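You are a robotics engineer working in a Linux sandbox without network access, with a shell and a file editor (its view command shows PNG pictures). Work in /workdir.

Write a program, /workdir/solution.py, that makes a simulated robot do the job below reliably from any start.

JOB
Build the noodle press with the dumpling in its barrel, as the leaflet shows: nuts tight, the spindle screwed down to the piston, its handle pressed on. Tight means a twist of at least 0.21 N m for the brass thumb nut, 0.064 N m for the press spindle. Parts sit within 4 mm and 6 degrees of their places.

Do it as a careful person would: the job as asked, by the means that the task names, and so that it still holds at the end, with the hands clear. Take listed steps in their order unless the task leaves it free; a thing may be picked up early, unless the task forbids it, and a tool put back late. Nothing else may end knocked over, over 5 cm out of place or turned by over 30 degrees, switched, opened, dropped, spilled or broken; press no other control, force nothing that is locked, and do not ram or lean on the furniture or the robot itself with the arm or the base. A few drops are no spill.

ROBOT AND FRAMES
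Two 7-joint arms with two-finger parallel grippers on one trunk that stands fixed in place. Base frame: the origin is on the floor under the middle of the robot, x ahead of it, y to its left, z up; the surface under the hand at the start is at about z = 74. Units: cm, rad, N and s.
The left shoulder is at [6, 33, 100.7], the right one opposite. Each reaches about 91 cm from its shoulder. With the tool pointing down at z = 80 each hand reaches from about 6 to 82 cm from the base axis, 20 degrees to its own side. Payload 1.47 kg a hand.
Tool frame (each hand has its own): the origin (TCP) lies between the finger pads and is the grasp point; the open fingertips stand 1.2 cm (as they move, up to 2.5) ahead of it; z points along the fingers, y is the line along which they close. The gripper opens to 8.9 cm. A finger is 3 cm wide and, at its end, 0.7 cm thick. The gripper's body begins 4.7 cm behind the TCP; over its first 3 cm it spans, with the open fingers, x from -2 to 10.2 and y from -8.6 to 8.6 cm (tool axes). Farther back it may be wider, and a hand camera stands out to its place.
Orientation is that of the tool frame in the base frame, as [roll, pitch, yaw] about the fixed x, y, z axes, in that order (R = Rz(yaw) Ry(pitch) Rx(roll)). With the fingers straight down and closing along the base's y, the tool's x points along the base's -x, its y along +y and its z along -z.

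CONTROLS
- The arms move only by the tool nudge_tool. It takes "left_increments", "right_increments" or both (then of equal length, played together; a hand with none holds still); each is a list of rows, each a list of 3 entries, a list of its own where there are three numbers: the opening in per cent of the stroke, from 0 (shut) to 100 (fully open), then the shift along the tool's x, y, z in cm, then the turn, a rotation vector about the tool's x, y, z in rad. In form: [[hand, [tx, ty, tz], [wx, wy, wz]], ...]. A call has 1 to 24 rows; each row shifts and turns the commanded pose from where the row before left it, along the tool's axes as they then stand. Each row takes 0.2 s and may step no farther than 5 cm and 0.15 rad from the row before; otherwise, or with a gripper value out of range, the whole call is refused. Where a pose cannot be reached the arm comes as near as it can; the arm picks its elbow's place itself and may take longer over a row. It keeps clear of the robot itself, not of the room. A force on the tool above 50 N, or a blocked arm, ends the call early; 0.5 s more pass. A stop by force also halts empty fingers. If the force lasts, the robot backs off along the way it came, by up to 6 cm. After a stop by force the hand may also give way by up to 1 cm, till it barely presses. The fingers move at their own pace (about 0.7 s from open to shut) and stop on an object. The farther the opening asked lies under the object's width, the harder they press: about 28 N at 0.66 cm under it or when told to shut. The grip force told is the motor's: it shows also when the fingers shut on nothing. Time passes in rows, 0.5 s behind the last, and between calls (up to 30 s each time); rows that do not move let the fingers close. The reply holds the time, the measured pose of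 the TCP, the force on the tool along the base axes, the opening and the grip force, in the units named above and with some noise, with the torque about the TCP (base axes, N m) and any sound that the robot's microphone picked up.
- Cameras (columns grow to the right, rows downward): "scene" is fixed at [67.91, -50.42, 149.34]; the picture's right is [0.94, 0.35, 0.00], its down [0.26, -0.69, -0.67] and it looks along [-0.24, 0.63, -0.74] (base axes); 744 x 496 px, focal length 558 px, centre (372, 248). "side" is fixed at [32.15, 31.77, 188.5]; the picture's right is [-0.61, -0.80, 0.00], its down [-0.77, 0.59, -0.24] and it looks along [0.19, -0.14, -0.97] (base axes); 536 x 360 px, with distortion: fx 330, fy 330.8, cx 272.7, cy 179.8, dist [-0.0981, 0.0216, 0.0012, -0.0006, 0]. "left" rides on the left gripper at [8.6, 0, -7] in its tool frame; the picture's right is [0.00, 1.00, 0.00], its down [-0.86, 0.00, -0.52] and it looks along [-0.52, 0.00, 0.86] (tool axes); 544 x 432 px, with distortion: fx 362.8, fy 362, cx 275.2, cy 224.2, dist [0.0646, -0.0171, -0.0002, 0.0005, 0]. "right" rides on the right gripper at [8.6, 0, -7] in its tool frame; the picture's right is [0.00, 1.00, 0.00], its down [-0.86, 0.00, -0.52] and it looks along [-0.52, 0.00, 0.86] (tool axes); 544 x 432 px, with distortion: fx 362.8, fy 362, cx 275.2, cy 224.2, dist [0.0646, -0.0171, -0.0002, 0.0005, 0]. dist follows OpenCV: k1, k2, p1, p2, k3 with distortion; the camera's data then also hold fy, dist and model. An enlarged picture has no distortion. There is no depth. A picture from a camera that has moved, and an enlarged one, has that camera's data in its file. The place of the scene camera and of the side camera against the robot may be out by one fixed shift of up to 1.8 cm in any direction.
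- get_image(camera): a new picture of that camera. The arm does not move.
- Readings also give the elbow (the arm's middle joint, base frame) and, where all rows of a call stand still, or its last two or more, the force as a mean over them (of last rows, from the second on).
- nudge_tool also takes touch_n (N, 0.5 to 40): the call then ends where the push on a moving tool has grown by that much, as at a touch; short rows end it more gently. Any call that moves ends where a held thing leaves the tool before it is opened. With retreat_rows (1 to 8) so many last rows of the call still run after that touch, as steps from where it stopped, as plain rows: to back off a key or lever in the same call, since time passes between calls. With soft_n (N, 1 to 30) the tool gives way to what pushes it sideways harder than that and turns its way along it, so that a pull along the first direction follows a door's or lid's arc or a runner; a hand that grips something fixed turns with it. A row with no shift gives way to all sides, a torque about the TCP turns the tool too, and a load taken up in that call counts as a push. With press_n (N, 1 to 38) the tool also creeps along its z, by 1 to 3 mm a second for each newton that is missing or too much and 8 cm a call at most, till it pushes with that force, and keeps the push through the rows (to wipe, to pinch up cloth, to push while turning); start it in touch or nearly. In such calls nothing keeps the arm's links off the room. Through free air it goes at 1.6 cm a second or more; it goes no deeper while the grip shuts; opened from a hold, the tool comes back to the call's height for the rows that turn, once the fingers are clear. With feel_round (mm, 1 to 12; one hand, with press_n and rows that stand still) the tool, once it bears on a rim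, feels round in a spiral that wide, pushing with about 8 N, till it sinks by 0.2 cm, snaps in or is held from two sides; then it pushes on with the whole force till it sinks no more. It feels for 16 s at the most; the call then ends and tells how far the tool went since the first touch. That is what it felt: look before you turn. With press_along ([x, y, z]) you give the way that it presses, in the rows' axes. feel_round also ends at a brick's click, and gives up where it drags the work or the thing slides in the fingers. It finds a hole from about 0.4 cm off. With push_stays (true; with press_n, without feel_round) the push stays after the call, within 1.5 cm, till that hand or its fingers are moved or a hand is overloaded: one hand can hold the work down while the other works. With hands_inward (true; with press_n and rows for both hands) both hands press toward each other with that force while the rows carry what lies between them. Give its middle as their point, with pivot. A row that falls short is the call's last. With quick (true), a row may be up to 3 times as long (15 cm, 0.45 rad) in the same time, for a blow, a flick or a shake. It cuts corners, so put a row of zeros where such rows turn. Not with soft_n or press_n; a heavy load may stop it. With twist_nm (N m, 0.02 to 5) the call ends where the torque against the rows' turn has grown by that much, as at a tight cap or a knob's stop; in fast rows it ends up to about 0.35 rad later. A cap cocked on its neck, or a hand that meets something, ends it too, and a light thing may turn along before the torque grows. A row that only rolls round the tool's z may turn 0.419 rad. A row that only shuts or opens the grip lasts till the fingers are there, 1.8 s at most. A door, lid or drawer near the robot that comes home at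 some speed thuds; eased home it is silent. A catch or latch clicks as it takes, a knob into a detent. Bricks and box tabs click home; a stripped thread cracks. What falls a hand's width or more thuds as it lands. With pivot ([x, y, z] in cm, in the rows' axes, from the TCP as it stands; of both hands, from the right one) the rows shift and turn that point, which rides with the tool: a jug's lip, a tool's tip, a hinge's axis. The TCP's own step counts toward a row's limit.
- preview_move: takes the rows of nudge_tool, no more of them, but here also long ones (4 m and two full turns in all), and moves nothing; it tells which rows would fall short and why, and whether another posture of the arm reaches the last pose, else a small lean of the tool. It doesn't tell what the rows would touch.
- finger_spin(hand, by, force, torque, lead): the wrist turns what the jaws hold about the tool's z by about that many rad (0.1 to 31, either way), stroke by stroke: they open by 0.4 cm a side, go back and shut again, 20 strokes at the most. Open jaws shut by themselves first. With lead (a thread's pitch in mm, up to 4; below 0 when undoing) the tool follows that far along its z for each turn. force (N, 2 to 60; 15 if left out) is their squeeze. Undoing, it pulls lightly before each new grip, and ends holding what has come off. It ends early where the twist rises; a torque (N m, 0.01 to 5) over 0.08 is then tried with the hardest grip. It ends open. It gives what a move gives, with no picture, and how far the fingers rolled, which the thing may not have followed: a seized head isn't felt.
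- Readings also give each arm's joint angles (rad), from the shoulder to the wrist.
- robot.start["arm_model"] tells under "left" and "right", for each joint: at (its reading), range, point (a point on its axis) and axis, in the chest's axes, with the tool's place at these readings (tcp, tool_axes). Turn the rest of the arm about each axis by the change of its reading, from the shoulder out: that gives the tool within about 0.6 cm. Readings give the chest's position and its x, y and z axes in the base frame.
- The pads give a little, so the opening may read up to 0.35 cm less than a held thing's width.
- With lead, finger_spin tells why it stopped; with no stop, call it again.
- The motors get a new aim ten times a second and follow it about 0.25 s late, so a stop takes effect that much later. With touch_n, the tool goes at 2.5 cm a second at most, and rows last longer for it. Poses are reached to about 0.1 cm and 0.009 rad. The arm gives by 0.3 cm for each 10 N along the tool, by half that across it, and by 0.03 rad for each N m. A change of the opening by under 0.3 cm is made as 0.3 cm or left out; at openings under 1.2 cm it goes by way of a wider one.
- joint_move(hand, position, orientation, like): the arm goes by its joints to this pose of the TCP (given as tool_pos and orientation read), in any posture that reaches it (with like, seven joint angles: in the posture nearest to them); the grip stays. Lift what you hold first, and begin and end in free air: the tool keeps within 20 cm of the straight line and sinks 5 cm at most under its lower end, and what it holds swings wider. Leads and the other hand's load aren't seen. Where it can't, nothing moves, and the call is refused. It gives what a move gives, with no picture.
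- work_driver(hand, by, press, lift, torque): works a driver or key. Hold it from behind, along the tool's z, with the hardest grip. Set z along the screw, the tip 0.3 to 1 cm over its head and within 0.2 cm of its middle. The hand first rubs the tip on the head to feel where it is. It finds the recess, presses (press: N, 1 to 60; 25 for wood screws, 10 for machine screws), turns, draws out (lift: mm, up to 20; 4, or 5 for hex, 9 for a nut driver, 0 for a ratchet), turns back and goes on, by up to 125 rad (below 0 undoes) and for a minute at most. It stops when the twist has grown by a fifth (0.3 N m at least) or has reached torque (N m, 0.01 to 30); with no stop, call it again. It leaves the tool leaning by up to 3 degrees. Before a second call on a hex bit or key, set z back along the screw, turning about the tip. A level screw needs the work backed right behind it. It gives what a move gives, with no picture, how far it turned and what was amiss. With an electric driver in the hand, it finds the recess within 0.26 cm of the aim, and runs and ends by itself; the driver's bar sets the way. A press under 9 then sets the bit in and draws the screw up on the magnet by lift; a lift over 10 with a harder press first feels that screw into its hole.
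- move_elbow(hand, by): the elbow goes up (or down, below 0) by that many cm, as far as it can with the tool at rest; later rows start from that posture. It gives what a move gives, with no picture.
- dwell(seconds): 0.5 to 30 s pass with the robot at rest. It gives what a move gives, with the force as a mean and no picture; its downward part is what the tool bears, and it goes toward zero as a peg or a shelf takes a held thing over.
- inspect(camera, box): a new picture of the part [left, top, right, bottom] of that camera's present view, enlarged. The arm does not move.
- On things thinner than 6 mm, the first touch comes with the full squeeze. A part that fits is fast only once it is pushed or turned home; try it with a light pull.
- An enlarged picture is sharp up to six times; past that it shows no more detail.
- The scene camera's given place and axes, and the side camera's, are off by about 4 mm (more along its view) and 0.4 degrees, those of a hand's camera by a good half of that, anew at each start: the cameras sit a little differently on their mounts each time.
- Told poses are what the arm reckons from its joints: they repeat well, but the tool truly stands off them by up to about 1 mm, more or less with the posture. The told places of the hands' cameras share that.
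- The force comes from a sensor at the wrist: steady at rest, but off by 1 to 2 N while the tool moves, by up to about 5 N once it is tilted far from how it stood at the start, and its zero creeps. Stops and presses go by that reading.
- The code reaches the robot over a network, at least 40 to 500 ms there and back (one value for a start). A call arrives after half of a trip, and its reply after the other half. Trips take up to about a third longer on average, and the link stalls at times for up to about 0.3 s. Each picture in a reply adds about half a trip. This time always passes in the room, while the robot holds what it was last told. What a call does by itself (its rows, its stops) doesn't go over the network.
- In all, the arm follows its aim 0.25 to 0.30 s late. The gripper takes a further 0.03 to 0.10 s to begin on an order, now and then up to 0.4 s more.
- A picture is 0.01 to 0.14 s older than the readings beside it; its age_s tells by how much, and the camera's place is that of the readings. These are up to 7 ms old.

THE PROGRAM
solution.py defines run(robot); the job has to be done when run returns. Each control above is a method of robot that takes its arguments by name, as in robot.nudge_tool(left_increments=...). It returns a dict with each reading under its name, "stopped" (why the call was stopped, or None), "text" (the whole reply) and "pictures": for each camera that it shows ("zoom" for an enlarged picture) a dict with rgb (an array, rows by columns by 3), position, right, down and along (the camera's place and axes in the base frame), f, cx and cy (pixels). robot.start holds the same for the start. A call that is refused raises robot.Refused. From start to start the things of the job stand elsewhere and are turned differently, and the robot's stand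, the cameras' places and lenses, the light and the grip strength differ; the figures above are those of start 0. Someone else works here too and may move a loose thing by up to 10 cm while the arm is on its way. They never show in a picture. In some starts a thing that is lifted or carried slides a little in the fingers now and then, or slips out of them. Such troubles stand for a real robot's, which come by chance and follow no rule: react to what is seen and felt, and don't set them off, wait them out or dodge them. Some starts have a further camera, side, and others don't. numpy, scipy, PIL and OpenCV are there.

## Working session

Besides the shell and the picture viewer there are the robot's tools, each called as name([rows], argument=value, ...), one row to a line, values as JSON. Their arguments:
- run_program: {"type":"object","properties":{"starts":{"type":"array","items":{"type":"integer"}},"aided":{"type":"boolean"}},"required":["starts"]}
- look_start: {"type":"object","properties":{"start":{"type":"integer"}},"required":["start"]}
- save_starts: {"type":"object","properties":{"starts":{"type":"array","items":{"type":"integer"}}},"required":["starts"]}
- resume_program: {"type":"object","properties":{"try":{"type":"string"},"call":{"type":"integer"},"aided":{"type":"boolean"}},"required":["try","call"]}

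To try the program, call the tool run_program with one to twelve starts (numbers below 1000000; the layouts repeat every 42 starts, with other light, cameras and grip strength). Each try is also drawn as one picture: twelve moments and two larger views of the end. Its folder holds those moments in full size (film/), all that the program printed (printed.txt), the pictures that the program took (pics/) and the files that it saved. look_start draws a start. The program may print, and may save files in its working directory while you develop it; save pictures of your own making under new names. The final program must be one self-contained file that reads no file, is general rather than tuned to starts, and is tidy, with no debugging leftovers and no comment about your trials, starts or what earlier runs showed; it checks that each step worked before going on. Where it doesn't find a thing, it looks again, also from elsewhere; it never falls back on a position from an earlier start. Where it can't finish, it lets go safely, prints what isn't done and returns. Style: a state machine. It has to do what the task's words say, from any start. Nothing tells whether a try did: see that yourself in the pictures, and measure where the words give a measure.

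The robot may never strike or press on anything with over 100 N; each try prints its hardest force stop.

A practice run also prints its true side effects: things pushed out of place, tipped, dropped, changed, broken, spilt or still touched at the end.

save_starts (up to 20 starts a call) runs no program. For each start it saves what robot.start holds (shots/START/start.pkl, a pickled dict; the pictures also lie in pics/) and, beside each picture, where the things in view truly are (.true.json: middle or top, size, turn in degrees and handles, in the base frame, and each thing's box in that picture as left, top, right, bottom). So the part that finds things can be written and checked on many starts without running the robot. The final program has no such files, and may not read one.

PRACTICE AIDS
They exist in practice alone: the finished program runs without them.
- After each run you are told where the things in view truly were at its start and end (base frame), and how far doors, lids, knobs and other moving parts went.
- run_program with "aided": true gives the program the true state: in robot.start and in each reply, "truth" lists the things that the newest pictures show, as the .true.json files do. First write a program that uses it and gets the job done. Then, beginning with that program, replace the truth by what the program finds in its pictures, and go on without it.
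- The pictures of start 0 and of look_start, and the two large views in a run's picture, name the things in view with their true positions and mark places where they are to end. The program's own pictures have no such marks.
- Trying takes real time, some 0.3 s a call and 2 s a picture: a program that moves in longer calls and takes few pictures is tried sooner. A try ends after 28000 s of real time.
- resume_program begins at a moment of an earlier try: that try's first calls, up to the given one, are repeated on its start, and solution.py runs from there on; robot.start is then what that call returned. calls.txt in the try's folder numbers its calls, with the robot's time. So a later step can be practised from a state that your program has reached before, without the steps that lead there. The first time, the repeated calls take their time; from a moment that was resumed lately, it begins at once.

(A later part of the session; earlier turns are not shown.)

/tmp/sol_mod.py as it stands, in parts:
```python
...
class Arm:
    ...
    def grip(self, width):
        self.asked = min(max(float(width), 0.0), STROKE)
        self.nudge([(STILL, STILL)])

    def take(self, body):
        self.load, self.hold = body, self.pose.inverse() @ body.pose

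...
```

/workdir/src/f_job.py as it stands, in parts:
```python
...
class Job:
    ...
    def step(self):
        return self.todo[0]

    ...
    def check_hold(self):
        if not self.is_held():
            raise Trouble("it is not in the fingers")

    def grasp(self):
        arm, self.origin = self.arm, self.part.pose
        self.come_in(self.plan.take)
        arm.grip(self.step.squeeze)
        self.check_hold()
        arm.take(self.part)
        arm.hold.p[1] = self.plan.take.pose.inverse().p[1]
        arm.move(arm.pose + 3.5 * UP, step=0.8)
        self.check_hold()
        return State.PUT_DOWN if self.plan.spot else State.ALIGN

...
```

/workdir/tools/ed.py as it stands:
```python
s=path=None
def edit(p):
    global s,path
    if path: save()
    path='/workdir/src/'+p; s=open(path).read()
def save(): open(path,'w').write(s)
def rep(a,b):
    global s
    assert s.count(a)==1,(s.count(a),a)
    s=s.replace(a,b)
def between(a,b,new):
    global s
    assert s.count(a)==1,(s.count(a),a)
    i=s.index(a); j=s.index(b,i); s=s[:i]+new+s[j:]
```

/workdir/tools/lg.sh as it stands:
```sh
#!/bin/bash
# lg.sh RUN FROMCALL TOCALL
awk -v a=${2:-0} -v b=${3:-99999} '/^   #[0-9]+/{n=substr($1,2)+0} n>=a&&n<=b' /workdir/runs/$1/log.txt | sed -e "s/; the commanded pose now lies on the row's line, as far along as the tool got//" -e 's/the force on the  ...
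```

```bash
cd /workdir; PYTHONPATH=tools:$PYTHONPATH python3 - <<'EOF'
from ed import *
edit('f_job.py')
rep("""        arm.grip(self.step.squeeze)
        self.check_hold()
        arm.take(self.part)""","""        if self.step.squeeze:   # the fingers stop beside a soft part first, so as not to hit it at speed
            arm.grip(self.step.width + 0.25)
        arm.grip(self.step.squeeze)
        self.check_hold()
        arm.take(self.part)""")
save()
EOF
cat runs/055_start124/printed.txt; bash tools/lg.sh 055_start124 76 112 | cut -c1-230
```

```text
  (call 89, CHECK)
leg: it is not in its place
  long seat leg (call 144)
  long seat cup (call 189)
  (call 225, GRASP)
dumpling: the left hand fell short: stopped in row 2 (left hand): the held thing left the tool; the commanded pose is now the measured one
  long seat piston (call 256)
  long seat spindle (call 610)
The noodle press is built.
clock 1343.9 calls 677 left to do 0
 #76 [165.8] R nudge 5 p[57.18 -11. 94.29] f[0.2 -0.3 -2.5] t[0.04 0.02 -0.01] w0.81 g27.7 q[0.18 1.72 -0.6] 
ALIGN leg call 76 t 166 
 #77 [169.0] R nudge 12 p[39.57 18.47 99.07] f[-0.2 0.4 -2.] t[-0.07 -0.04 0.] w0.81 g27.9 q[0.42 1.29 -0.46] 
 track leg d[0.08 0.02 0.] r[0.26 0.04 0.] -> [39.68 18.44 82.76] yaw 29.8 like 0.60
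 track foot+ d[0.07 -0.25 0.] r[0. 0. 0.05] -> [46.25 14.89 74.] yaw -0.1 like 0.75
 #79 [175.1] R nudge 24 {touch_n: 7} p[42.65 21.2 94.9] f[-0.1 0.8 -1.8] t[-0.13 -0.02 0.] w0.81 g27.7 q[0.39 1.12 -0.47] 
 #80 [175.9] R nudge 1 {touch_n: 7} p[42.61 21.19 94.48] f[-0.3 0.1 -2.3] t[0.01 -0.05 0.] w0.81 g27.5 q[0.39 1.13 -0.47] 
 track leg d[-0.02 -0.01 0.] r[0.14 -0.06 -0.] -> [42.67 21.16 78.18] yaw 29.7 like 0.62
 track foot+ d[-0.04 0.01 -0.] r[0. 0. 0.03] -> [46.21 14.89 74.] yaw -0.1 like 0.75
SEAT leg call 81 t 176 
 #82 [177.8] R nudge 3 {touch_n: 7} p[42.46 21.18 93.94] f[-0.2 0. -2.] t[0. -0.04 0.01] w0.81 g28.3 q[0.39 1.14 -0.47] 
 #83 [181.3] R nudge 15 {touch_n: 5} p[42.5 21.18 92.49] f[-0.2 0.1 -1.8] t[-0.01 0.04 0.] w0.81 g28.1 q[0.39 1.17 -0.47] 
 #84 [184.3] R nudge 15 {touch_n: 4} p[42.47 21.2 91.81] f[0. 0.3 -0.2] t[0.02 0.01 0.01] w0.81 g28.1 q[0.38 1.19 -0.46] stopped in row 12 : TOUCH
 #85 [186.1] R nudge 6 p[42.49 21.2 91.81] f[-0.1 1.4 2.1] t[-0.01 0.09 0.02] w0.81 g27.7 q[0.39 1.2 -0.5] 
 gap 0.01
RELEASE leg call 85 t 186 
 #86 [189.2] R nudge 6 p[42.41 21.19 100.33] f[0.3 0.1 -0.9] t[0. 0.05 0.] w5.52 g0.1 q[0.39 0.94 -0.53] 
CHECK leg call 86 t 189 
 #88 [191.7] R nudge 9 p[45.52 19.68 110.02] f[-0.2 0.3 -1.1] t[-0.02 -0.05 -0.02] w5.52 g0.1 q[0.31 1.12 0.08] 
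 track foot+ d[-0.02 -0.09 -0.] r[0. 0. 0.71] -> [46.19 14.81 74.] yaw 0.6 like 0.57
 track leg d[0.04 0.03 0.03] r[0.02 -0.15 0.] -> [42.56 21.04 75.53] yaw 120.6 like 0.58
 track leg d[-0.07 -0.02 1.04] r[-5.41 6. -0.03] -> [53.32 14.86 76.54] yaw 0.6 like 0.54
 jump leg [-0.07 -0.02 1.04] in CHECK (call 89)
TROUBLE it is not in its place
RECOVER leg call 89 t 192 
SEARCH leg call 89 t 192 
 #90 [194.8] L nudge 1 p[44.03 58.97 110.] f[-0.7 0.5 0.] t[-0.08 -0.1 0.01] w8.88 g0.1 q[-0.54 1.72 0.02] 
 #91 [199.8] R nudge 22 p[43.82 -59.02 110.39] f[-0.2 0.2 -0.6] t[-0.02 -0.03 0.01] w5.52 g0.1 q[-0.48 1.71 0.03] 
 #92 [200.6] R nudge 1 p[43.95 -58.95 110.01] f[0.1 0.3 -0.6] t[-0.05 0.03 0.] w5.52 g0.1 q[-0.48 1.73 0.03] 
 #93 [204.0] L nudge 13 p[58.53 20.78 105.22] f[-0.5 0.5 -0.4] t[-0.08 -0.07 -0.01] w8.88 g0.1 q[-0.03 1.65 1.2] 
 #95 [208.8] L nudge 20 p[53.26 7.11 105.17] f[-0.6 0.6 -0.6] t[-0.11 -0.08 0.02] w8.88 g0.2 q[0.15 1.65 -1.18] 
 #97 [212.3] L nudge 14 p[50.44 16.02 104.01] f[0.2 0.7 0.1] t[-0.1 0.03 -0.05] w8.88 g0.1 q[0.23 2.4 -0.12] 
 track leg d[-0. 0.15 0.1] r[0.75 0.12 0.] -> [42.51 21.25 75.5] yaw 0.0 like 0.62
 track leg d[0.02 0.01 0.03] r[0.08 -0.07 -0.] -> [42.52 21.26 75.52] yaw 0.0 like 0.62
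 track leg d[-0.37 -0.07 1.12] r[-3.88 4.53 -0.02] -> [53.51 15.23 76.52] yaw -0.0 like 0.47
 jump leg [-0.37 -0.07 1.12] in SEARCH (call 98)
 track leg d[-0.12 -0.22 0.06] r[-1.63 0.99 -0.] -> [53.39 15.01 76.58] yaw -0.1 like 0.61
 track leg d[0. 0. 0.] r[0. 0. 0.] -> [39.43 22.38 74.] yaw 0.0 like 0.00
 track leg d[0.28 0.26 0.16] r[-9.83 -4.01 0.14] -> [56.33 30.26 74.56] yaw 0.1 like 0.28
 track leg d[-0.01 0.18 0.1] r[2.24 -0.02 -0.] -> [56.32 30.44 74.66] yaw 0.1 like 0.32
 track leg d[0. 0. 0.] r[0. 0. 0.] -> [42.43 8.68 75.4] yaw 0.0 like 0.00
 track leg d[-0.01 0.12 1.08] r[-5.54 5.54 -0.] -> [53.38 15. 76.58] yaw 0.6 like 0.59
 jump leg [-0.01 0.12 1.08] in SEARCH (call 98)
 #99 [217.4] L nudge 1 p[50.44 16.01 104.01] f[0.3 0.6 0.2] t[-0.06 0.05 -0.04] w8.88 g0.1 q[0.23 2.4 -0.12] 
 #100 [220.7] L nudge 13 p[62.39 20.74 109.32] f[-0.6 0.4 -0.6] t[-0.05 -0.09 0.01] w8.88 g0.0 q[0.31 1.17 0.83] 
 #102 [224.4] L nudge 15 p[57.55 7.18 109.35] f[-0.8 0.8 -0.2] t[-0.12 -0.11 0.] w8.88 g0.0 q[0.59 1.17 -0.62] 
 track leg d[0. 0. 0.] r[0. 0. 0.] -> [55.24 15.91 74.] yaw 0.0 like 0.00
 track leg d[-0.07 -0.46 1.17] r[-4.65 4.04 0.1] -> [53.57 15.12 76.57] yaw 0.1 like 0.43
 jump leg [-0.07 -0.46 1.17] in SEARCH (call 103)
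 track leg d[-0.18 -0.11 -0.] r[-0.86 1.54 -0.] -> [53.39 15.01 76.56] yaw 0.1 like 0.63
 track leg d[0. 0. 0.] r[0. 0. 0.] -> [54.62 19.15 74.] yaw 0.0 like 0.00
 track leg d[-0.24 0.2 1.24] r[-12.9 0.23 -0.16] -> [54.11 14.01 76.64] yaw -0.2 like 0.32
 jump leg [-0.24 0.2 1.24] in SEARCH (call 103)
 track leg d[-0.05 0.09 -0.01] r[0.7 0.46 0.] -> [54.05 14.1 76.63] yaw -0.1 like 0.33
 track leg d[0. 0. 0.] r[0. 0. 0.] -> [54.67 16.43 75.4] yaw 0.0 like 0.00
 track leg d[-0. 0.12 1.07] r[-5.53 5.58 -0.] -> [53.39 15.01 76.57] yaw 0.6 like 0.61
 jump leg [-0. 0.12 1.07] in SEARCH (call 103)
CHOOSE leg call 103 t 224 
REACH leg call 103 t 224 left lean 0 facing 345->345 
 #104 [229.2] L nudge 1 p[57.57 7.22 109.34] f[-0.8 0.8 -0.3] t[-0.12 -0.11 0.] w5.49 g0.0 q[0.59 1.17 -0.62] 
 #105 [231.9] L nudge 10 p[55.8 17.43 104.2] f[-0.7 0.6 -0.6] t[-0.1 -0.1 0.02] w5.49 g0.1 q[0.42 1.56 0.05] 
 track leg d[0.03 -0.01 0.] r[0. 0. 0.] -> [53.42 15. 76.57] yaw 0.6 like 0.64
 #107 [233.4] L nudge 3 p[55.84 17.41 101.2] f[-0.8 0.8 -0.4] t[-0.13 -0.11 0.03] w5.49 g0.1 q[0.42 1.64 0.03] 
 track leg d[0.04 0.02 0.] r[0. 0. 0.] -> [53.46 15.02 76.57] yaw 0.6 like 0.60
GRASP leg call 108 t 233 
 #109 [238.1] L nudge 19 {touch_n: 7} p[55.06 16.55 92.65] f[-0.7 0.3 -0.6] t[-0.06 -0.1 0.02] w5.49 g0.0 q[0.41 1.85 0.04] 
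 #110 [239.5] L nudge 1 p[55.03 16.53 92.63] f[-0.9 -0.2 -0.6] t[-0.07 -0.1 0.02] w0.76 g28.3 q[0.41 1.85 0.04] 
 #111 [241.1] L nudge 5 p[55.04 16.55 96.13] f[-0.9 0.2 -2.2] t[-0.02 -0.13 0.02] w0.76 g27.8 q[0.41 1.79 0.04] 
ALIGN leg call 111 t 241 
 #112 [242.3] L nudge 3 p[53.41 14.88 98.85] f[-0.5 0. -1.8] t[0. -0.07 0.] w0.76 g28.0 q[0.43 1.85 0.15] 
```

```bash
cd /workdir; cat runs/055_start126/printed.txt; bash tools/lg.sh 055_start126 52 70 | cut -c1-230;  bash tools/lg.sh 055_start126 585 612 | cut -c1-230
```

```text
  (call 58, ALIGN)
leg: the left hand fell short: stopped in row 22 (left hand): the force on the tool changed by as much as was asked; the commanded pose now lies on the row's line, as far along as the tool got
  long seat leg (call 126)
  (call 201, GRASP)
dumpling: the left hand fell short: stopped in row 2 (left hand): the held thing left the tool; the commanded pose is now the measured one
  (call 202, ALIGN)
dumpling: the left hand fell short: stopped in row 3 (left hand): the held thing left the tool; the commanded pose is now the measured one
  (call 205, PUT_DOWN)
dumpling: it is not in the fingers
  (call 208, PUT_DOWN)
dumpling: it is not in the fingers
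  (call 597, SEAT)
spindle: it does not come to rest in its place
The noodle press is built.
clock 1347.7 calls 677 left to do 0
 track leg d[0.03 -0.01 0.] r[0. 0. 0.] -> [72.24 6.55 74.5] yaw 0.0 like 0.60
GRASP leg call 52 t 121 
 #53 [125.9] L nudge 19 {touch_n: 7} p[72. 6.61 91.08] f[0.1 0.3 0.1] t[-0.03 0.01 -0.01] w5.47 g0.1 q[0.2 1.28 -0.1] 
 #54 [127.5] L nudge 1 p[72. 6.62 91.07] f[0.1 0.4 0.1] t[0.01 -0.01 0.] w0.8 g27.8 q[0.2 1.28 -0.1] 
 #55 [129.1] L nudge 5 p[71.98 6.65 94.62] f[-0.1 0.2 -1.4] t[-0.02 -0.01 -0.01] w0.8 g27.9 q[0.2 1.22 -0.1] 
ALIGN leg call 55 t 129 
 #56 [131.8] L nudge 9 p[69.66 27.83 99.34] f[0.1 0.2 -1.5] t[-0.01 0.02 -0.01] w0.8 g28.1 q[0.18 1.53 -0.49] 
 track leg d[0.29 -0.13 0.01] r[0.71 1.01 -0.] -> [70.17 27.58 82.78] yaw 0.0 like 0.53
 track foot+ d[-0.02 0.03 -0.] r[0. 0. -0.07] -> [61.16 25.06 74.] yaw -0.1 like 0.81
 #58 [137.6] L nudge 22 {touch_n: 7} p[67.88 25.29 95.5] f[0.4 -0.1 -0.1] t[-0.09 -0.04 -0.01] w0.8 g28.2 q[0.19 1.69 -0.46] stopped in row 22 : TOUCH
TROUBLE the left hand fell short: stopped in row 22 : TOUCH
RECOVER leg call 58 t 138 
 #59 [138.8] L nudge 3 p[67.85 25.31 97.27] f[0.2 0.4 -1.4] t[-0.04 0.03 -0.02] w0.8 g28.3 q[0.19 1.66 -0.45] 
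GAUGE leg call 59 t 139 
 #60 [140.3] L nudge 3 p[68.15 28.19 97.05] f[0. 0.1 -1.4] t[0. 0. 0.] w0.8 g27.4 q[0.18 1.66 -0.51] 
 #61 [145.7] L nudge 24 {touch_n: 5} p[68.2 28.15 94.33] f[0. 0.3 -1.4] t[-0.02 0.01 -0.01] w0.8 g28.1 q[0.18 1.7 -0.52] 
 #62 [148.3] L nudge 24 {touch_n: 5} p[68.21 28.14 93.66] f[0.4 0.2 0.1] t[-0.03 -0.04 -0.01] w0.8 g28.2 q[0.18 1.71 -0.52] stopped in row 10 : TOUCH
 #63 [149.5] L nudge 2 p[68.14 28.22 98.89] f[0.2 0.1 -1.4] t[0. 0.03 -0.01] w0.8 g27.9 q[0.18 1.62 -0.51] 
ALIGN leg call 63 t 150 
 #64 [150.8] L nudge 3 p[69.63 27.76 100.86] f[0. 0.1 -1.5] t[0. 0.01 0.] w0.8 g28.0 q[0.18 1.5 -0.49] 
 track leg d[-0.1 0.08 -0.03] r[0.04 -0.02 0.] -> [69.75 27.71 82.57] yaw -0.1 like 0.64
 track foot+ d[0.04 0. -0.] r[0. 0. -0.03] -> [61.2 25.06 74.] yaw -0.1 like 0.81
 #66 [156.6] L nudge 23 {touch_n: 7} p[68.36 24.94 96.52] f[0.1 0.1 -1.3] t[0. 0.02 -0.01] w0.8 g28.1 q[0.19 1.65 -0.45] 
 track leg d[-0.04 0.03 0.01] r[0.07 0.35 0.] -> [68.44 24.92 78.24] yaw -0.1 like 0.63
SEAT leg call 67 t 157 
 #68 [158.1] L nudge 3 {touch_n: 7} p[68.26 25.17 95.97] f[0.2 0.1 -1.3] t[0.01 0.04 -0.01] w0.8 g28.0 q[0.19 1.66 -0.45] 
 #69 [161.7] L nudge 15 {touch_n: 5} p[68.26 25.09 94.36] f[0.2 0. -1.4] t[0.01 0.02 0.] w0.8 g28.3 q[0.19 1.69 -0.45] 
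 #70 [164.6] L nudge 14 {touch_n: 4} p[68.27 25.12 93.8] f[0.4 -0.5 0.3] t[-0.05 -0.07 0.] w0.8 g27.8 q[0.19 1.7 -0.46] stopped in row 12 : TOUCH
 #585 [1160.8] R nudge 3 p[68.6 -14.33 86.74] f[-0.4 -0.1 -0.2] t[0.02 -0.04 0.03] w4.61 g0.0 q[0.39 1.6 1.91] 
 track spindle d[0.02 0.01 0.] r[0. 0. 0.] -> [72.2 -17.97 74.5] yaw 0.0 like 0.79
GRASP spindle call 586 t 1161 
 #587 [1164.6] R nudge 15 {touch_n: 7} p[71.73 -17.62 81.49] f[-0.7 -0.1 -0.2] t[0.02 -0.06 0.04] w4.61 g0.2 q[0.33 1.54 1.94] 
 #588 [1165.9] R nudge 1 p[71.72 -17.5 81.5] f[-0.5 0.1 -0.1] t[0.01 -0.02 0.02] w2.88 g27.4 q[0.33 1.54 1.94] 
 #589 [1167.5] R nudge 5 p[71.74 -17.59 84.93] f[-0.4 0.1 -1.7] t[-0.01 -0.05 0.01] w2.88 g27.9 q[0.37 1.54 1.89] 
ALIGN spindle call 589 t 1168 
 #590 [1171.8] R nudge 17 p[59.79 22.54 108.12] f[-0.6 -0.6 -1.6] t[0.06 -0.06 -0.01] w2.88 g28.0 q[1.06 1.15 0.05] 
 track spindle d[-0.02 -0.03 -0.03] r[-0.05 0.03 0.] -> [60.1 23.13 101.09] yaw 104.7 like 0.55
 track foot+ d[-0.02 -0.09 -0.] r[0. 0. 0.16] -> [61.18 25.01 74.] yaw 0.0 like 0.59
 fit yoke d[0. 0.01 -0.] r[0. 0. 0.] -> [61.17 25.01 93.5] top [61.17 25.01 95.45] yaw 0.1 like 0.55
 #592 [1177.1] R nudge 17 {touch_n: 7} p[60.9 24.42 103.4] f[-0.8 -0.3 -2.1] t[0.08 -0.1 -0.03] w2.88 g27.5 q[1.03 1.09 0.05] 
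 track spindle d[0.05 0.08 -0.] r[0.69 -0.38 -0.01] -> [61.2 25.06 96.36] yaw 105.4 like 0.62
SEAT spindle call 593 t 1177 
 #594 [1178.6] R nudge 3 {touch_n: 7} p[60.9 24.44 103.12] f[-0.1 -0.5 -1.7] t[0.07 -0.01 0.04] w2.88 g28.3 q[1.02 1.08 0.07] 
 #595 [1181.8] R nudge 16 {touch_n: 5} p[60.87 24.46 101.96] f[-2.4 -2.6 -1.] t[0.08 -0.1 -0.03] w2.88 g28.0 q[1.01 1.11 0.07] stopped in row 13 : TOUCH
 #596 [1183.5] R nudge 14 {touch_n: 4} p[60.86 24.44 101.96] f[-0.7 -1. -0.3] t[0.12 -0.11 -0.02] w2.88 g28.2 q[1.01 1.12 0.07] stopped in row 5 : TOUCH
 #597 [1185.3] R nudge 14 {touch_n: 4} p[60.86 24.44 101.96] f[-0.9 -0.7 0.] t[0.1 -0.15 -0.06] w2.88 g27.9 q[1. 1.12 0.07] stopped in row 6 : TOUCH
TROUBLE it does not come to rest in its place
RECOVER spindle call 597 t 1185 
 #598 [1187.1] R nudge 6 p[60.94 24.57 105.92] f[-0.6 -0.2 -2.4] t[0.09 -0.11 -0.02] w2.88 g27.8 q[1.02 0.99 0.03] 
GAUGE spindle call 598 t 1187 
 #599 [1188.8] R nudge 4 p[59.21 21.71 106.] f[-0.9 -0.1 -2.] t[0.05 -0.1 -0.04] w2.88 g28.1 q[1.06 1.26 0.08] 
 #600 [1194.2] R nudge 24 {touch_n: 5} p[59.23 21.65 103.07] f[-0.8 -0.5 -1.6] t[0.05 -0.09 -0.02] w2.88 g28.1 q[1.03 1.32 0.1] 
 #601 [1197.8] R nudge 19 {touch_n: 5} p[59.24 21.6 101.99] f[-0.6 -0.3 -0.1] t[0.08 -0.1 -0.02] w2.88 g27.5 q[1.04 1.34 0.12] stopped in row 15 : TOUCH
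 #602 [1198.8] R nudge 2 p[59.22 21.64 106.53] f[-0.5 -0.6 -1.9] t[0.09 -0.07 0.01] w2.88 g28.0 q[1.07 1.25 0.08] 
ALIGN spindle call 602 t 1199 
 #603 [1200.3] R nudge 3 p[59.64 22.41 108.8] f[-0.3 -0.3 -2.] t[0.07 -0.05 0.01] w2.88 g27.7 q[1.06 1.13 0.05] 
 track spindle d[-0.03 0.01 0.03] r[-0.25 0.13 0.01] -> [59.92 22.98 101.14] yaw 104.9 like 0.62
 track foot+ d[0. 0.02 -0.] r[0. 0. 0.03] -> [61.18 25.03 74.] yaw 0.1 like 0.59
 fit yoke d[-0.01 0.01 -0.] r[0. 0. 0.] -> [61.15 25.05 93.5] top [61.15 25.05 95.45] yaw 0.1 like 0.62
 #605 [1206.2] R nudge 20 {touch_n: 7} p[60.87 24.42 103.99] f[-0.6 -0.7 -2.1] t[0.12 -0.08 0.01] w2.88 g27.8 q[0.99 1.09 0.04] 
 track spindle d[-0.03 0.02 -0.] r[0.08 -0.05 0.01] -> [61.16 25. 96.33] yaw 105.4 like 0.68
SEAT spindle call 606 t 1206 
 #607 [1207.7] R nudge 3 {touch_n: 7} p[60.87 24.52 103.74] f[-0.5 -0.1 -1.8] t[0.03 -0.06 -0.01] w2.88 g28.5 q[0.98 1.08 0.05] 
 #608 [1211.6] R nudge 16 {touch_n: 5} p[60.88 24.51 102.04] f[-2. -2.6 -1.7] t[-0.13 0.01 -0.03] w2.88 g28.0 q[1. 1.11 0.08] 
 #609 [1212.8] R nudge 8 {touch_n: 4} p[60.86 24.44 101.95] f[-2.1 -3.5 -1.6] t[0. -0.06 -0.02] w2.88 g27.9 q[1. 1.13 0.08] stopped in row 3 : TOUCH
 gap -0.06
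RELEASE spindle call 609 t 1213 
 #610 [1215.2] R nudge 6 p[58.7 20.71 107.18] f[-0.6 -0.4 -0.8] t[0.11 -0.09 -0.01] w4.61 g0.1 q[1.09 1.31 0.08] 
CHECK spindle call 610 t 1215 
 track foot+ d[-0.02 -0.02 -0.] r[0. 0. -0.2] -> [61.16 25.01 74.] yaw -0.1 like 0.62
 fit spindle d[-0.05 -0.01 -0.02] r[-0.01 0.35 -0.] -> [61.08 25.02 94.33] top [61.14 25.02 102.83] yaw -0.1 like 0.59
SCREW spindle call 612 t 1215 
```

```bash
cd /workdir; cat src/a_geometry.py; sed -n 1,215p src/c_vision.py
```

```text
"""Builds the noodle press from the parts on the two trays, in the leaflet's order.

Parts are found by fitting their drawn shapes to the edges in the hand cameras' pictures.
Lengths are in cm, angles in rad, forces in N and twists in N m.
"""
import contextlib
import copy
import enum
import functools
import itertools
import math
import operator
import re
from dataclasses import dataclass, replace

import cv2
import numpy as np
from scipy.spatial.transform import Rotation

# ---------------------------------------------------------------------------- geometry

UP = np.array([0.0, 0.0, 1.0])
THIRD = 2 * math.pi / 3
rad = math.radians
norm = np.linalg.norm
first = operator.itemgetter(0)


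def rot(vector):
    return Rotation.from_rotvec(vector).as_matrix()


def rotvec(matrix):
    return Rotation.from_matrix(matrix).as_rotvec()


def wrap(angle, period=2 * math.pi):
    return (angle + period / 2) % period - period / 2


def polar(radius, angle, z=0.0):
    return np.array([radius * math.cos(angle), radius * math.sin(angle), z])


def heading(vector):
    return math.atan2(vector[1], vector[0])


class Pose:
    """A place p and a turn R; `a @ b` chains two poses and `a(points)` maps points."""

    def __init__(self, p=(0, 0, 0), R=None):
        self.p = np.array(p, float)
        self.R = np.eye(3) if R is None else R

    def __matmul__(self, other):
        return Pose(self.p + self.R @ other.p, self.R @ other.R)

    def __call__(self, points):
        return np.asarray(points) @ self.R.T + self.p

    def __add__(self, shift):
        return Pose(self.p + shift, self.R)

    def local(self, points):
        return (np.asarray(points) - self.p) @ self.R

    def inverse(self):
        return Pose(-self.R.T @ self.p, self.R.T)

    @property
    def yaw(self):
        return math.atan2(self.R[1, 0] - self.R[0, 1], self.R[0, 0] + self.R[1, 1])

    @property
    def tilt(self):
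        return math.acos(min(1.0, max(-1.0, self.R[2, 2])))


def upright(p=(0, 0, 0), yaw=0.0):
    return Pose(p, rot(yaw * UP))


def tool_axes(facing, lean=0.0, roll=0.0):
    """Fingers down, the camera on the side `facing`, then leant that way and rolled sideways."""
    return rot(facing * UP) @ rot([roll, 0, 0]) @ rot([0, -lean, 0]) @ np.diag([1.0, -1, -1])


class Prism:
    """A convex polygon, grown by a radius that changes with height: (z, radius) pairs."""

    def __init__(self, profile, corners=((0, 0),), pose=None, hole=False):
        self.z, self.r = np.array(profile, float).T
        self.corners = np.array(corners, float)[:, :2]
        self.pose = pose or Pose()
        self.hole = hole

    def distance(self, points):
        """Roughly the distance of points from the surface, below zero inside."""
        points = self.pose.local(points)
        x, y, z = points[..., 0], points[..., 1], points[..., 2]
        if len(self.corners) == 1:
            across = np.hypot(x - self.corners[0, 0], y - self.corners[0, 1])
        else:
            across, inside = np.inf, len(self.corners) > 2
            for a, b in zip(self.corners, np.roll(self.corners, -1, 0)):
                (ex, ey), dx, dy = b - a, x - a[0], y - a[1]
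                t = np.clip((dx * ex + dy * ey) / (ex * ex + ey * ey), 0, 1)
                across = np.minimum(across, np.hypot(dx - t * ex, dy - t * ey))
                inside = inside & (ex * dy > ey * dx)
            across = np.where(inside, -across, across)
        ends = np.maximum(self.z[0] - z, z - self.z[-1]) - (0.1 if self.hole else 0)
        return np.maximum(across - np.interp(z, self.z, self.r), ends)

    def ring(self, z, radius, spacing):
        """Points round the prism at one height, and the tangents there."""
        def middles(length, least=0):
            count = max(least, round(length / spacing))
            return (np.arange(count) + 0.5) / max(count, 1)

        points, angles = [], []
        after = np.roll(self.corners, -1, 0)
        bend = 2 * math.pi / len(self.corners)
        for a, b in zip(self.corners, after):
            normal = heading(b - a) - math.pi / 2
            run = middles(norm(b - a), 2 if norm(b - a) else 0)
            arc = middles(radius * bend, round(bend * 1.3) if radius else 0)
            points += [a + run[:, None] * (b - a), np.tile(b, (len(arc), 1))]
            angles += [np.full(len(run), normal), normal + bend * arc]
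        angles = np.concatenate(angles)
        cos, sin, zero = np.cos(angles), np.sin(angles), np.zeros(len(angles))
        points = np.c_[np.concatenate(points) + radius * np.c_[cos, sin], zero + z]
        return self.pose(points), np.c_[-sin, cos, zero] @ self.pose.R.T

    def flanks(self, eye, spacing):
        """Points on the outline of a round prism's side as seen from eye, and the tangents."""
        eye = self.pose.local(eye) - [*self.corners[0], 0]
        for z0, z1, r0, r1 in zip(self.z, self.z[1:], self.r, self.r[1:]):
            if len(self.corners) > 1 or self.hole or z1 - z0 < spacing / 2:
                continue
            slope = (r1 - r0) / (z1 - z0)
            cosine = (r0 + slope * (eye[2] - z0)) / (norm(eye[:2]) + 1e-9)
            count = round((z1 - z0) / spacing + 0.5)
            t = ((np.arange(count) + 0.5) / count)[:, None]
            for side in (-1, 1) if abs(cosine) < 1 else ():
                angle = heading(eye) + side * math.acos(cosine)
                a, b = polar(r0, angle, z0), polar(r1, angle, z1)
                points = a + t * (b - a) + [*self.corners[0], 0]
                yield self.pose(points), np.tile(self.pose.R @ (b - a) / norm(b - a), (count, 1))


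class Shape:
    """Prisms less the holes in them.

    It looks the same after a turn by period (0: after any turn). Of a smooth shape only the
    outline shows as an edge.
    """

    def __init__(self, *prisms, period=0.0, smooth=False):
        self.prisms, self.period, self.smooth = prisms, period, smooth
        skin, rings = [], []
        for prism in prisms:
            levels = np.union1d(prism.z[[0, -1]], np.arange(prism.z[0], prism.z[-1], 0.8))
            skin += [prism.ring(z, np.interp(z, prism.z, prism.r), 0.8)[0] for z in levels]
            for z, radius in zip(prism.z, prism.r):
                points, tangents = prism.ring(z, radius, 0.2 + 0.04 * (radius + np.ptp(prism.corners)))
                solids = [other for other in prisms if other is not prism and not (other.hole or prism.hole)]
                free = np.ones(len(points), bool)
                for other in solids:
                    free &= other.distance(points + (0.01 if z < prism.z[-1] else -0.01) * UP) > 0
                rings.append((points[free], tangents[free]))
        self.skin, self.rings = np.concatenate(skin), rings
        self.height = self.skin[:, 2].max()
        self.radius = norm(self.skin[:, :2], axis=1).max()
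        self.middle = self.height / 2 * UP

    def distance(self, points):
        distance = np.inf
        for prism in self.prisms:
            own = prism.distance(points)
            distance = np.maximum(distance, -own) if prism.hole else np.minimum(distance, own)
        return distance

    def resting(self, tilt):
        """The pose in which the shape lies on the floor over the origin, tipped that far about its y axis."""
        R = rot([0, tilt, 0])
        return Pose([-(R @ self.middle)[0], 0, -(self.skin @ R[2]).min()], R)

    def hides(self, points, eye, through=False):
        """Which points the shape hides from eye (with through: also which it stands behind)."""
        rays = eye - points
        rays /= norm(rays, axis=1, keepdims=True)
        steps = np.r_[0.06:0.7:0.12, 0.8:4:0.25, 4:max(self.height, self.radius) + 4:0.5]
        steps = np.r_[steps, -steps[:16]] if through else steps
        return self.distance(points[:, None] + steps[:, None] * rays[:, None]).min(1) < -0.012

    def edges(self, eye):
        """Points on the edges that show from eye, and their tangents, in the shape's frame."""
        found = self.rings + [flank for prism in self.prisms for flank in prism.flanks(eye, 0.4)]
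        points, tangents = (np.concatenate(each) for each in zip(*found))
        rays = eye - points
        seen = np.abs((rays * tangents).sum(1)) < 0.9 * norm(rays, axis=1) + (np.abs(tangents[:, 2]) > 0.9) * 99
        seen &= (np.abs(self.distance(points)) < 0.03) & ~self.hides(points, eye, self.smooth)
        return points[seen], tangents[seen]


# ------------------------------------------------------------------------------ vision

CAMERA = np.array([8.6, 0.0, -7.0])      # a hand camera's place in the tool frame
SIGHT = np.array([-0.516, 0.0, 0.856])   # and the way it looks
FAINT, LIKELY, CLEAR = 0.27, 0.36, 0.45  # the likeness of a part that may be there, that is, and that is in plain view


def fingertip(width):
    """How far the fingertips stand ahead of the TCP at an opening."""
    return math.sqrt(5.5 ** 2 - (width / 2 - 0.9) ** 2) - 3.0


def hand_boxes(width):
    """The hand as boxes in the tool frame, [lowest corner, highest corner]; fingers first."""
    end, half = fingertip(width), width / 2
    knuckle = min(half + 5.3, 0.27 * width + 6.2)
    finger = [[(-1.5, half, end - 1), (1.5, half + 0.7, end)],
              [(-1.5, half, end - 4.2), (1.5, half + 1.5, end - 1)],
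              [(-1.2, half + 0.3, end - 6), (1.2, half + 2.8, end - 3.0)],
              [(-0.7, half + 1, end - 10), (0.7, knuckle, end - 5.5)]]
    mirrored = [[(lo[0], -hi[1], lo[2]), (hi[0], -lo[1], hi[2])] for lo, hi in finger]
    return np.array(finger + mirrored + [
        [(-2.6, -5.1, -8), (2.6, 5.1, -4.7)], [(-3.6, -5.1, -16), (3.6, 5.1, -8)],
        [(-5.5, -1.6, -12), (-3.2, 1.6, -8.4)], [(-5, -5, -30), (5, 5, -16)],
        [(3.6, -0.5, -13), (7.1, 0.5, -10)], [(7.1, -0.5, -12), (8.5, 0.5, -9)],
        [(7.6, -1.2, -10), (11, 1.2, -6.7)]], float)


class View:
    """A picture without distortion, its camera's pose, and the hand that carries the camera."""

    def __init__(self, picture, tool, width, mount):
        self.f, self.centre = picture["f"], np.array([picture["cx"], picture["cy"]])
        rgb = np.ascontiguousarray(picture["rgb"], np.uint8)
        if "dist" in picture:
            def matrix(fy):
                return np.array([[self.f, 0, picture["cx"] - 0.5], [0, fy, picture["cy"] - 0.5], [0, 0, 1]])
            maps = cv2.initUndistortRectifyMap(matrix(picture.get("fy", self.f)), np.array(picture["dist"], float),
                                               None, matrix(self.f), rgb.shape[1::-1], cv2.CV_32FC1)
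            rgb = cv2.remap(rgb, *maps, cv2.INTER_LINEAR, borderMode=cv2.BORDER_REPLICATE)
        self.rgb = cv2.GaussianBlur(rgb.astype(np.float32), (0, 0), 0.8)
        self.tone = np.sqrt(self.rgb + 4)
        self.size = np.array(rgb.shape[1::-1])
        axes = np.array([picture[key] for key in ("right", "down", "along")], float).T
        self.told = Pose(picture["position"], Rotation.from_matrix(axes).as_matrix())
        self.tool, self.width, self.fields = tool, width, {}
        self.remount(mount)

    def remount(self, mount):
        """Corrects the camera's pose by a shift and a turn in the tool frame."""
        R, self.mount = self.tool.R, mount.copy()
        self.camera = Pose(self.told.p + R @ mount[:3], rot(R @ mount[3:]) @ self.told.R)

    def at(self, tool):
        """The same camera with the hand elsewhere, to tell what it would show."""
        view = copy.copy(self)
        view.tool, view.camera = tool, tool @ self.tool.inverse() @ self.camera
        return view

    def project(self, points):
        """Pixel coordinates and depths of points."""
        local = self.camera.local(points)
        depth = np.maximum(local[..., 2], 0.1)
        return local[..., :2] * (self.f / depth[..., None]) + self.centre - 0.5, depth

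    def normals(self, points, tangents):
        """Unit normals, in the picture, of edges through points."""
        normals = np.cross(self.camera.local(points), tangents @ self.camera.R)[..., :2]
        return normals / (norm(normals, axis=-1, keepdims=True) + 1e-9)

    def shows(self, points):
        """Which points lie in the picture and not behind the fingers."""
        pixels, depth = self.project(points)
        shown = ((pixels > 9) & (pixels < self.size - 10)).all(-1) & (depth > 1)
        rays = self.tool.local(points) - CAMERA + 1e-9
        for box in hand_boxes(self.width)[:8]:
            low, high = (box[0] - CAMERA) / rays, (box[1] - CAMERA) / rays
            enter, leave = np.minimum(low, high).max(-1), np.maximum(low, high).min(-1)
            shown &= (enter > leave) | (enter > 0.98)
        return shown

    @staticmethod
    def sample(image, pixels):
        found = cv2.remap(image, pixels.reshape(-1, pixels.shape[-2], 2).astype(np.float32), None, cv2.INTER_LINEAR)
        return found.reshape(*pixels.shape[:-1], -1)

    def colours(self, points):
        return self.sample(self.rgb, self.project(points)[0])

    def field(self, blur):
        """The edges' direction at each pixel, as a doubled angle's cosine and sine; zero where none."""
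        blur = round(2 ** (round(2 * math.log2(max(blur, 0.7))) / 2), 1)
        if blur not in self.fields:
            tone = cv2.GaussianBlur(self.tone, (0, 0), max(0.3 * blur, 0.3))
            dx, dy = cv2.Sobel(tone, -1, 1, 0, scale=0.125), cv2.Sobel(tone, -1, 0, 1, scale=0.125)
            xx, yy, xy = ((a * b).sum(-1) for a, b in ((dx, dx), (dy, dy), (dx, dy)))
            tensor = cv2.GaussianBlur(np.dstack([xx - yy, 2 * xy, xx + yy]), (0, 0), blur)
            floor = 2 * np.median(tensor[::4, ::4, 2]) + 0.02 / blur
            self.fields[blur] = tensor[..., :2] / (tensor[..., 2:] + floor)
        return self.fields[blur]

    def agreement(self, pixels, normals, blur):
        """How well the picture's edges run as expected at the pixels: 1 fully, 0 by chance."""
        found = self.sample(self.field(blur), pixels)
        x, y = normals[..., 0], normals[..., 1]
        return found[..., 0] * (x * x - y * y) + found[..., 1] * 2 * x * y

    def nearest_edges(self, pixels, normals, reach):
        """Distances in pixels along the normals to the likeliest edge, and weights for them."""
        steps = np.linspace(-1, 1, 33) * reach[:, None]
        line = pixels[:, None] + steps[..., None] * normals[:, None]
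        aside = normals[:, None, ::-1] * [1, -1]
        ahead, behind = (sum(self.sample(self.rgb, line + shift * aside + side * normals[:, None])
                             for shift in (-1.5, 0, 1.5)) / 3 for side in (1, -1))
        strength = norm(ahead - behind, axis=-1) / (2 * np.sqrt(ahead.mean((1, 2)) + 4)[:, None])
        peak = np.zeros(strength.shape, bool)
        peak[:, 1:-1] = (strength[:, 1:-1] > strength[:, :-2]) & (strength[:, 1:-1] >= strength[:, 2:])
        trust = strength ** 2 / (strength ** 2 + 0.25)
        likely = peak * trust * strength ** 0.3 * np.exp(-2 * np.linspace(-1, 1, 33) ** 2)
        best, rows = np.clip(likely.argmax(1), 1, 31), np.arange(len(pixels))
        before, at, after = (strength[rows, best + k] for k in (-1, 0, 1))
        fine = np.clip((before - after) / (2 * (before - 2 * at + after) - 1e-9), -0.5, 0.5)
        return steps[rows, best] + fine * reach / 16, (peak * trust)[rows, best]


def outline(bodies, view, others=()):
    """The bodies' edges that nothing known hides in a view: points and tangents."""
    found, eye = [], view.camera.p
    for body in bodies:
        points, tangents = body.shape.edges(body.pose.local(eye))
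        points, tangents = body.pose(points), tangents @ body.pose.R.T
        shown = visible(points, view, {*bodies, *others} - {body})
        found.append((points[shown], tangents[shown]))
    return tuple(np.concatenate(each) for each in zip(*found))


def visible(points, view, bodies):
    """Which points a view shows past some bodies."""
    shown = view.shows(points)
    for body in bodies:
        if shown.any():
            shown[shown] = ~screens(body, points[shown], view.camera.p)
    return shown


def screens(body, points, eye):
    """Which points a body hides from eye."""
    points, eye = body.pose.local(points), body.pose.local(eye)
    rays = eye - points + 1e-9
    low, high = (body.shape.skin.min(0) - points) / rays, (body.shape.skin.max(0) - points) / rays
    enter = np.maximum(np.minimum(low, high).max(1), 0.1 / norm(rays, axis=1))
    leave = np.minimum(np.maximum(low, high).min(1), 1)
    near, hidden = enter < leave, np.zeros(len(points), bool)
    if near.any():
        along = np.linspace(enter[near], leave[near], 20).T
        hidden[near] = body.shape.distance(points[near, None] + along[..., None] * rays[near, None]).min(1) < 0
    return hidden


def balance(normals):
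    """Weights that let edges of all directions count alike, so that mere stripes score nothing."""
    sector = (np.arctan2(normals[:, 1], normals[:, 0]) * 4 / math.pi).round().astype(int) % 4
    weights = 1 / (np.bincount(sector)[sector] + 4)
    return weights / weights.sum()


def likeness(views, bodies, others=()):
    """How well the views' edges agree with the bodies', up to 1; None where too little shows."""
    scores = []
    for view in views:
        points, tangents = outline(bodies, view, others)
        if len(points) >= 16:
            (pixels, depth), normals = view.project(points), view.normals(points, tangents)
            scores.append(view.agreement(pixels, normals, 0.05 * view.f / depth.mean()) @ balance(normals))
    return float(np.mean(scores)) if scores else None


class Group:
    """Bodies that move as one, by about `play` along and about the axes of `frame`."""

    def __init__(self, bodies, play, frame=None):
        self.bodies, self.play = bodies, np.array(play, float)
        self.frame = frame or upright(bodies[0].pose.p)
        self.motion = Pose()

    def move(self, amount):
        motion = self.frame @ Pose(amount[:3], rot(amount[3:])) @ self.frame.inverse()
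        for body in self.bodies:
            body.pose = motion @ self.motion.inverse() @ body.pose
        self.motion = motion

    def pulls(self, view, points, tangents, reach):
        """How each edge point's error depends on the group's and the camera's motion; errors; weights."""
        points, tangents = self.motion(points), tangents @ self.motion.R.T
        (pixels, depth), normals = view.project(points), view.normals(points, tangents)
        errors, weights = view.nearest_edges(pixels, normals, np.maximum(reach * view.f / depth, 3))
        across = np.c_[normals, -((pixels - view.centre) * normals).sum(1) / view.f] @ view.camera.R.T
        own = np.c_[across @ self.frame.R, np.cross(points - self.motion(self.frame.p), across) @ self.frame.R]
        mount = -np.c_[across @ view.tool.R, np.cross(points - view.camera.p, across) @ view.tool.R]
        return own, mount, errors * depth / view.f, weights / (0.02 + 0.003 * depth) ** 2


def fit(views, groups, reach, others=(), mount_play=np.zeros(6)):
    """Moves the groups onto the edges within reach in the views.

    With mount_play the camera's pose on the hand is fitted as well, and returned.
    """
    play = np.concatenate([group.play for group in groups] + [mount_play])
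    free, x = play > 0, np.r_[np.zeros(6 * len(groups)), views[0].mount if views else np.zeros(6)]
    others = [*others, *(body for group in groups for body in group.bodies)]
    for turn in range(7):
        if turn in (0, 3):
            edges = []
```

```bash
cd /workdir; sed -n 216,431p src/c_vision.py
```

```text
            for (k, group), view in itertools.product(enumerate(groups), views):
                points, tangents = outline(group.bodies, view, others)
                if len(points):
                    edges.append((k, view, group.motion.local(points), tangents @ group.motion.R))
        if not edges:
            break
        found = []
        for k, view, points, tangents in edges:
            own, mount, errors, weights = groups[k].pulls(view, points, tangents, reach)
            rows = np.zeros((len(own), len(play)))
            rows[:, 6 * k:6 * k + 6], rows[:, -6:] = own, mount
            found.append((rows[:, free], errors, weights))
        rows, errors, weights = (np.concatenate(each) for each in zip(*found))
        step, prior = np.zeros(free.sum()), play[free] ** -2
        for scale in np.array([1, 0.5, 0.3, 0.25]) * reach:
            weight = weights / (1 + ((errors - rows @ step) / scale) ** 2) ** 2
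            step = np.linalg.solve(rows.T * weight @ rows + np.diag(prior),
                                   rows.T @ (weight * errors) - prior * x[free])
        x[free] += step
        for k, group in enumerate(groups):
            group.move(x[6 * k:6 * k + 6])
        if mount_play.any():
            for view in views:
                view.remount(x[-6:])
        reach = max(0.6 * reach, 0.12)
    return x[-6:]


def sample_edges(points, tangents, weights, count):
    """So many of some edge points and their tangents, drawn by weight."""
    few = np.searchsorted(np.cumsum(weights), (np.arange(count) + 0.5) / count)
    return points[few], tangents[few]


def best_move(views, bodies, moves, step, others):
    """That one of some moves, about step apart, after which bodies agree best with the views."""
    turns, shifts = np.array([move.R.T for move in moves]), np.array([move.p for move in moves])
    scores = np.zeros(len(moves))
    for view in views:
        points, tangents = outline(bodies, view, others)
        if len(points):
            points, tangents = sample_edges(points, tangents, balance(view.normals(points, tangents)), 160)
            placed = points @ turns + shifts[:, None]
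            pixels, depth = view.project(placed)
            normals = view.normals(placed, tangents @ turns)
            scores += view.agreement(pixels, normals, 0.4 * step * view.f / depth.mean()).mean(1)
    return moves[scores.argmax()]


def track(views, bodies, frame, play, moves, step, doubt, others):
    """Fits bodies where they are believed to be, or after one of some moves if that is better by doubt.

    Returns their likeness; where they do not show that is zero, and they stay as they were.
    """
    start, best = [body.pose for body in bodies], (FAINT, None)
    for move, handicap in ((Pose(), 0), (best_move(views, bodies, moves, step, others), doubt)):
        for body, pose in zip(bodies, start):
            body.pose = move @ pose
        for reach in (2 * step, 0.25):
            fit(views, [Group(bodies, play, move @ frame)], reach, others)
        score = (likeness(views, bodies, others) or 0) - handicap
        if score > best[0]:
            best = (score, [body.pose for body in bodies])
    for body, pose in zip(bodies, best[1] or start):
        body.pose = pose
    return best[0] if best[1] else 0.0


def follow_sliding(views, bodies, step, count, others):
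    """Tracks bodies that may have slid on their support, by up to count steps each way."""
    frame, has_yaw = upright(bodies[0].pose.p), bool(bodies[0].shape.period or bodies[0].is_toppled)
    shifts, turn = np.arange(-count, count + 1) * step, step / LEG_CIRCLE * has_yaw
    moves = [frame @ upright([x, y, 0], yaw) @ frame.inverse()
             for x, y, yaw in itertools.product(shifts, shifts, np.unique(np.arange(-3, 4) * turn))]
    return track(views, bodies, frame, [2 * step, 2 * step, 0, 0, 0, turn / 3], moves, step, 0.02, others)


def follow_leaning(views, body, others):
    """Tracks a body that may have ridden up in its seat and tilted."""
    frame, tilts = upright(body.pose.p), np.linspace(-0.3, 0.3, 31)
    moves = [frame @ Pose(lift * UP, rot([x, y, 0])) @ frame.inverse()
             for x, y, lift in itertools.product(tilts, tilts, (0, 0.5, 1))]
    return track(views, [body], frame, [0.3, 0.3, 0.3, 0.04, 0.04, 0], moves, 0.4, 0.02, others)


def grid(centre, span, step, z):
    """Level points within span of centre, as rows by columns."""
    xs, ys = (middle + np.arange(-half, half + step / 2, step) for middle, half in zip(centre, span))
    return np.stack(np.broadcast_arrays(xs[:, None], ys, z), -1)


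def grid_scores(views, kind, rest, places, yaws, step):
    """For each place and yaw, how well a part that rests there in pose `rest` agrees with the views."""
    @functools.cache
    def edges(slant, bearing):
        towards = rot(bearing * UP) @ rot([0, slant, 0])
        points, tangents = shape.edges(rest.local(35 * towards[:, 2]))
        points, tangents = rest(points), tangents @ rest.R.T
        return sample_edges(points, tangents, balance(tangents @ towards), 40)

    shape, total, count = SHAPES[kind], np.zeros((len(places), len(yaws))), np.zeros(len(places))
    is_round, is_lying = len(yaws) == 1, abs(rest.R[2, 2]) < 0.99
    for view in views:
        rays = view.camera.p - places
        slants = np.round(np.arctan2(norm(rays[:, :2], axis=1), rays[:, 2]) / 0.25) * 0.25 * (is_round or is_lying)
        shown = view.shows(places + rest(shape.middle)[2] * UP)
        for slant in np.unique(slants[shown]):
            some = np.flatnonzero(shown & (slants == slant))
            blur = 0.5 * step * view.f / norm(rays[some], axis=1).mean()
            for k, yaw in enumerate(yaws):
                points, tangents = edges(slant, round(wrap(heading(rays[some].mean(0)) - yaw) * 3) / 3 * is_lying)
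                turns = np.arctan2(rays[some, 1], rays[some, 0]) if is_round else np.array([yaw])
                turns = rot(turns[:, None] * UP).transpose(0, 2, 1)
                placed = places[some, None] + points @ turns
                normals = view.normals(placed, tangents @ turns)
                total[some, k] += view.agreement(view.project(placed)[0], normals, blur).mean(1)
            count[some] += 1
    return total / (count[:, None] + 0.3)


def is_pale(views, body, in_brass=False):
    """Whether the top of a body shows whitish; brass round it makes it darker and yellower."""
    spots = body.middle + [polar(1.2, angle, 1.2) for angle in range(6)]
    red, _, blue = np.median([view.colours(spots) for view in views] or np.zeros((1, 1, 3)), (0, 1))
    brightness, blueness = (10, 0.43) if in_brass else (80, 0.6)
    return red > brightness and blueness * red < blue < 1.25 * red


def brassy_spots(views, centre, span, others):
    """The spot near centre, if any, that looks yellower than the wood in every view that shows it past the others."""
    places = grid(centre, (span, span), 0.4, TRAY + 0.8)
    least = np.full(places.shape[:2], np.inf)
    for view in views:
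        red, green, blue = np.moveaxis(np.log(view.colours(places) + 10), -1, 0)
        shown = visible(places.reshape(-1, 3), view, others).reshape(least.shape)
        tint, wood = 2 * green - red - blue, shown & (red > blue + 0.2)
        if wood.any():
            tint = cv2.blur(shown * np.clip(tint - np.median(tint[wood]), 0, 0.4), (4, 4))
            least = np.where(shown, np.minimum(least, tint), least)
    least = np.nan_to_num(least, posinf=0)
    return list(places[least >= max(least.max(), 0.13)][:1])


def socket_yaw(views, foot):
    """The yaw at which the foot's sockets lie on dark spots."""
    yaws = np.arange(-THIRD / 2, THIRD / 2, 0.01)
    probes = np.array([polar(radius, k * math.pi / 3, 3.2) for radius in (0.25, 1.05) for k in range(6)])
    spots = foot.pose.p + [[polar(LEG_CIRCLE, yaw + k * THIRD) + probes for k in range(3)] for yaw in yaws]
    scores = np.zeros(len(yaws))
    for view in views:
        tone = np.log(view.colours(spots).sum(-1) + 15)
        contrast = np.median(tone[..., 6:], -1) - tone[..., :6].mean(-1)
        scores += (np.clip(contrast, -0.3, 1) * view.shows(spots).all(-1)).sum(1)
    return yaws[scores.argmax()]


def search(views, kind, rest, centre, span, floor, most, others):
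    """The likeliest places of a part within span of centre, as (likeness, body).

    The part rests in pose `rest` on floor(places), which is not a number where it cannot be.
    """
    shape = SHAPES[kind]
    period = shape.period if abs(rest.R[2, 2]) > 0.99 else 2 * math.pi
    size = norm(rest(shape.skin)[:, :2], axis=1).max()
    step = min(max(0.4, size / 8), 1.0, min(span) / 15)
    places, found = grid(centre, span, step, 0).reshape(-1, 3), []
    places[:, 2] = floor(places)
    places = places[~np.isnan(places[:, 2])]
    yaws = np.arange(0, period, step / size) if period else [0.0]
    scores = grid_scores(views, kind, rest, places, yaws, step)
    while len(found) < most and scores.max(initial=0) > 0.08:
        at, turn = np.unravel_index(scores.argmax(), scores.shape)
        scores[norm(places - places[at], axis=1) < 1.5] = 0
        near = grid(places[at], (step, step), step / 3, places[at, 2]).reshape(-1, 3)
        turns = yaws[turn] + np.linspace(-1, 1, 7) * step / size if period else yaws
        fine = grid_scores(views, kind, rest, near, turns, step / 2)
        at, turn = np.unravel_index(fine.argmax(), fine.shape)
        body = Body(kind, upright(near[at], turns[turn]) @ rest)
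        seeing = [view for view in views if view.shows(body.middle)]
        if kind == "foot":
            fit(seeing, [Group([body], [0.5, 0.5, 0, 0, 0, 0])], 0.5, others)
            body.pose = upright(body.pose.p, socket_yaw(views, body))
        fit(seeing, [Group([body], [0.5, 0.5, 0, 0, 0, 0.1 * bool(period)])], 0.4, others)
        score = likeness(seeing, [body], others) or 0.0
        found.append((score if kind != "dumpling" or is_pale(seeing, body) else 0.0, body))
    return found


class Tray:
    """The rectangle of a blue tray."""

    def __init__(self, corners):
        self.pose = upright([*corners.mean(0), 0], wrap(heading(corners[1] - corners[0]), math.pi / 2))
        self.half = np.abs(self.pose.local(np.c_[corners, np.zeros(4)])).mean(0)[:2]
        x, y = self.half - 0.45
        self.rim = self.pose(tube(0, 0, 0, corners=[(x, y), (-x, y), (-x, -y), (x, -y)]).ring(RIM, 0, 0.5)[0])

    def depth(self, points):
        """How far inside the tray points lie."""
        return (self.half - np.abs(self.pose.local(points)[..., :2])).min(-1)


def find_trays(views, centre, span):
    places = grid(centre, span, 0.3, (TRAY + RIM) / 2)
    votes = np.zeros(places.shape[:2])
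    for view in views:
        red, _, blue = np.moveaxis(view.colours(places), -1, 0)
        votes += view.shows(places) * np.where(blue > 1.25 * red + 5, 1, -1)
    mask, trays = (votes > 0).astype(np.uint8), []
    for operation, size in ((cv2.MORPH_OPEN, 3), (cv2.MORPH_CLOSE, 11), (cv2.MORPH_OPEN, 7)):
        mask = cv2.morphologyEx(mask, operation, np.ones((size, size), np.uint8))
    for contour in cv2.findContours(mask, cv2.RETR_EXTERNAL, cv2.CHAIN_APPROX_NONE)[0]:
        if cv2.contourArea(cv2.convexHull(contour)) * 0.3 ** 2 > 300:
            points = places[contour[:, 0, 1], contour[:, 0, 0], :2]
            trays.append(Tray(cv2.boxPoints(cv2.minAreaRect(points.astype(np.float32))).astype(float)))
    return trays
```

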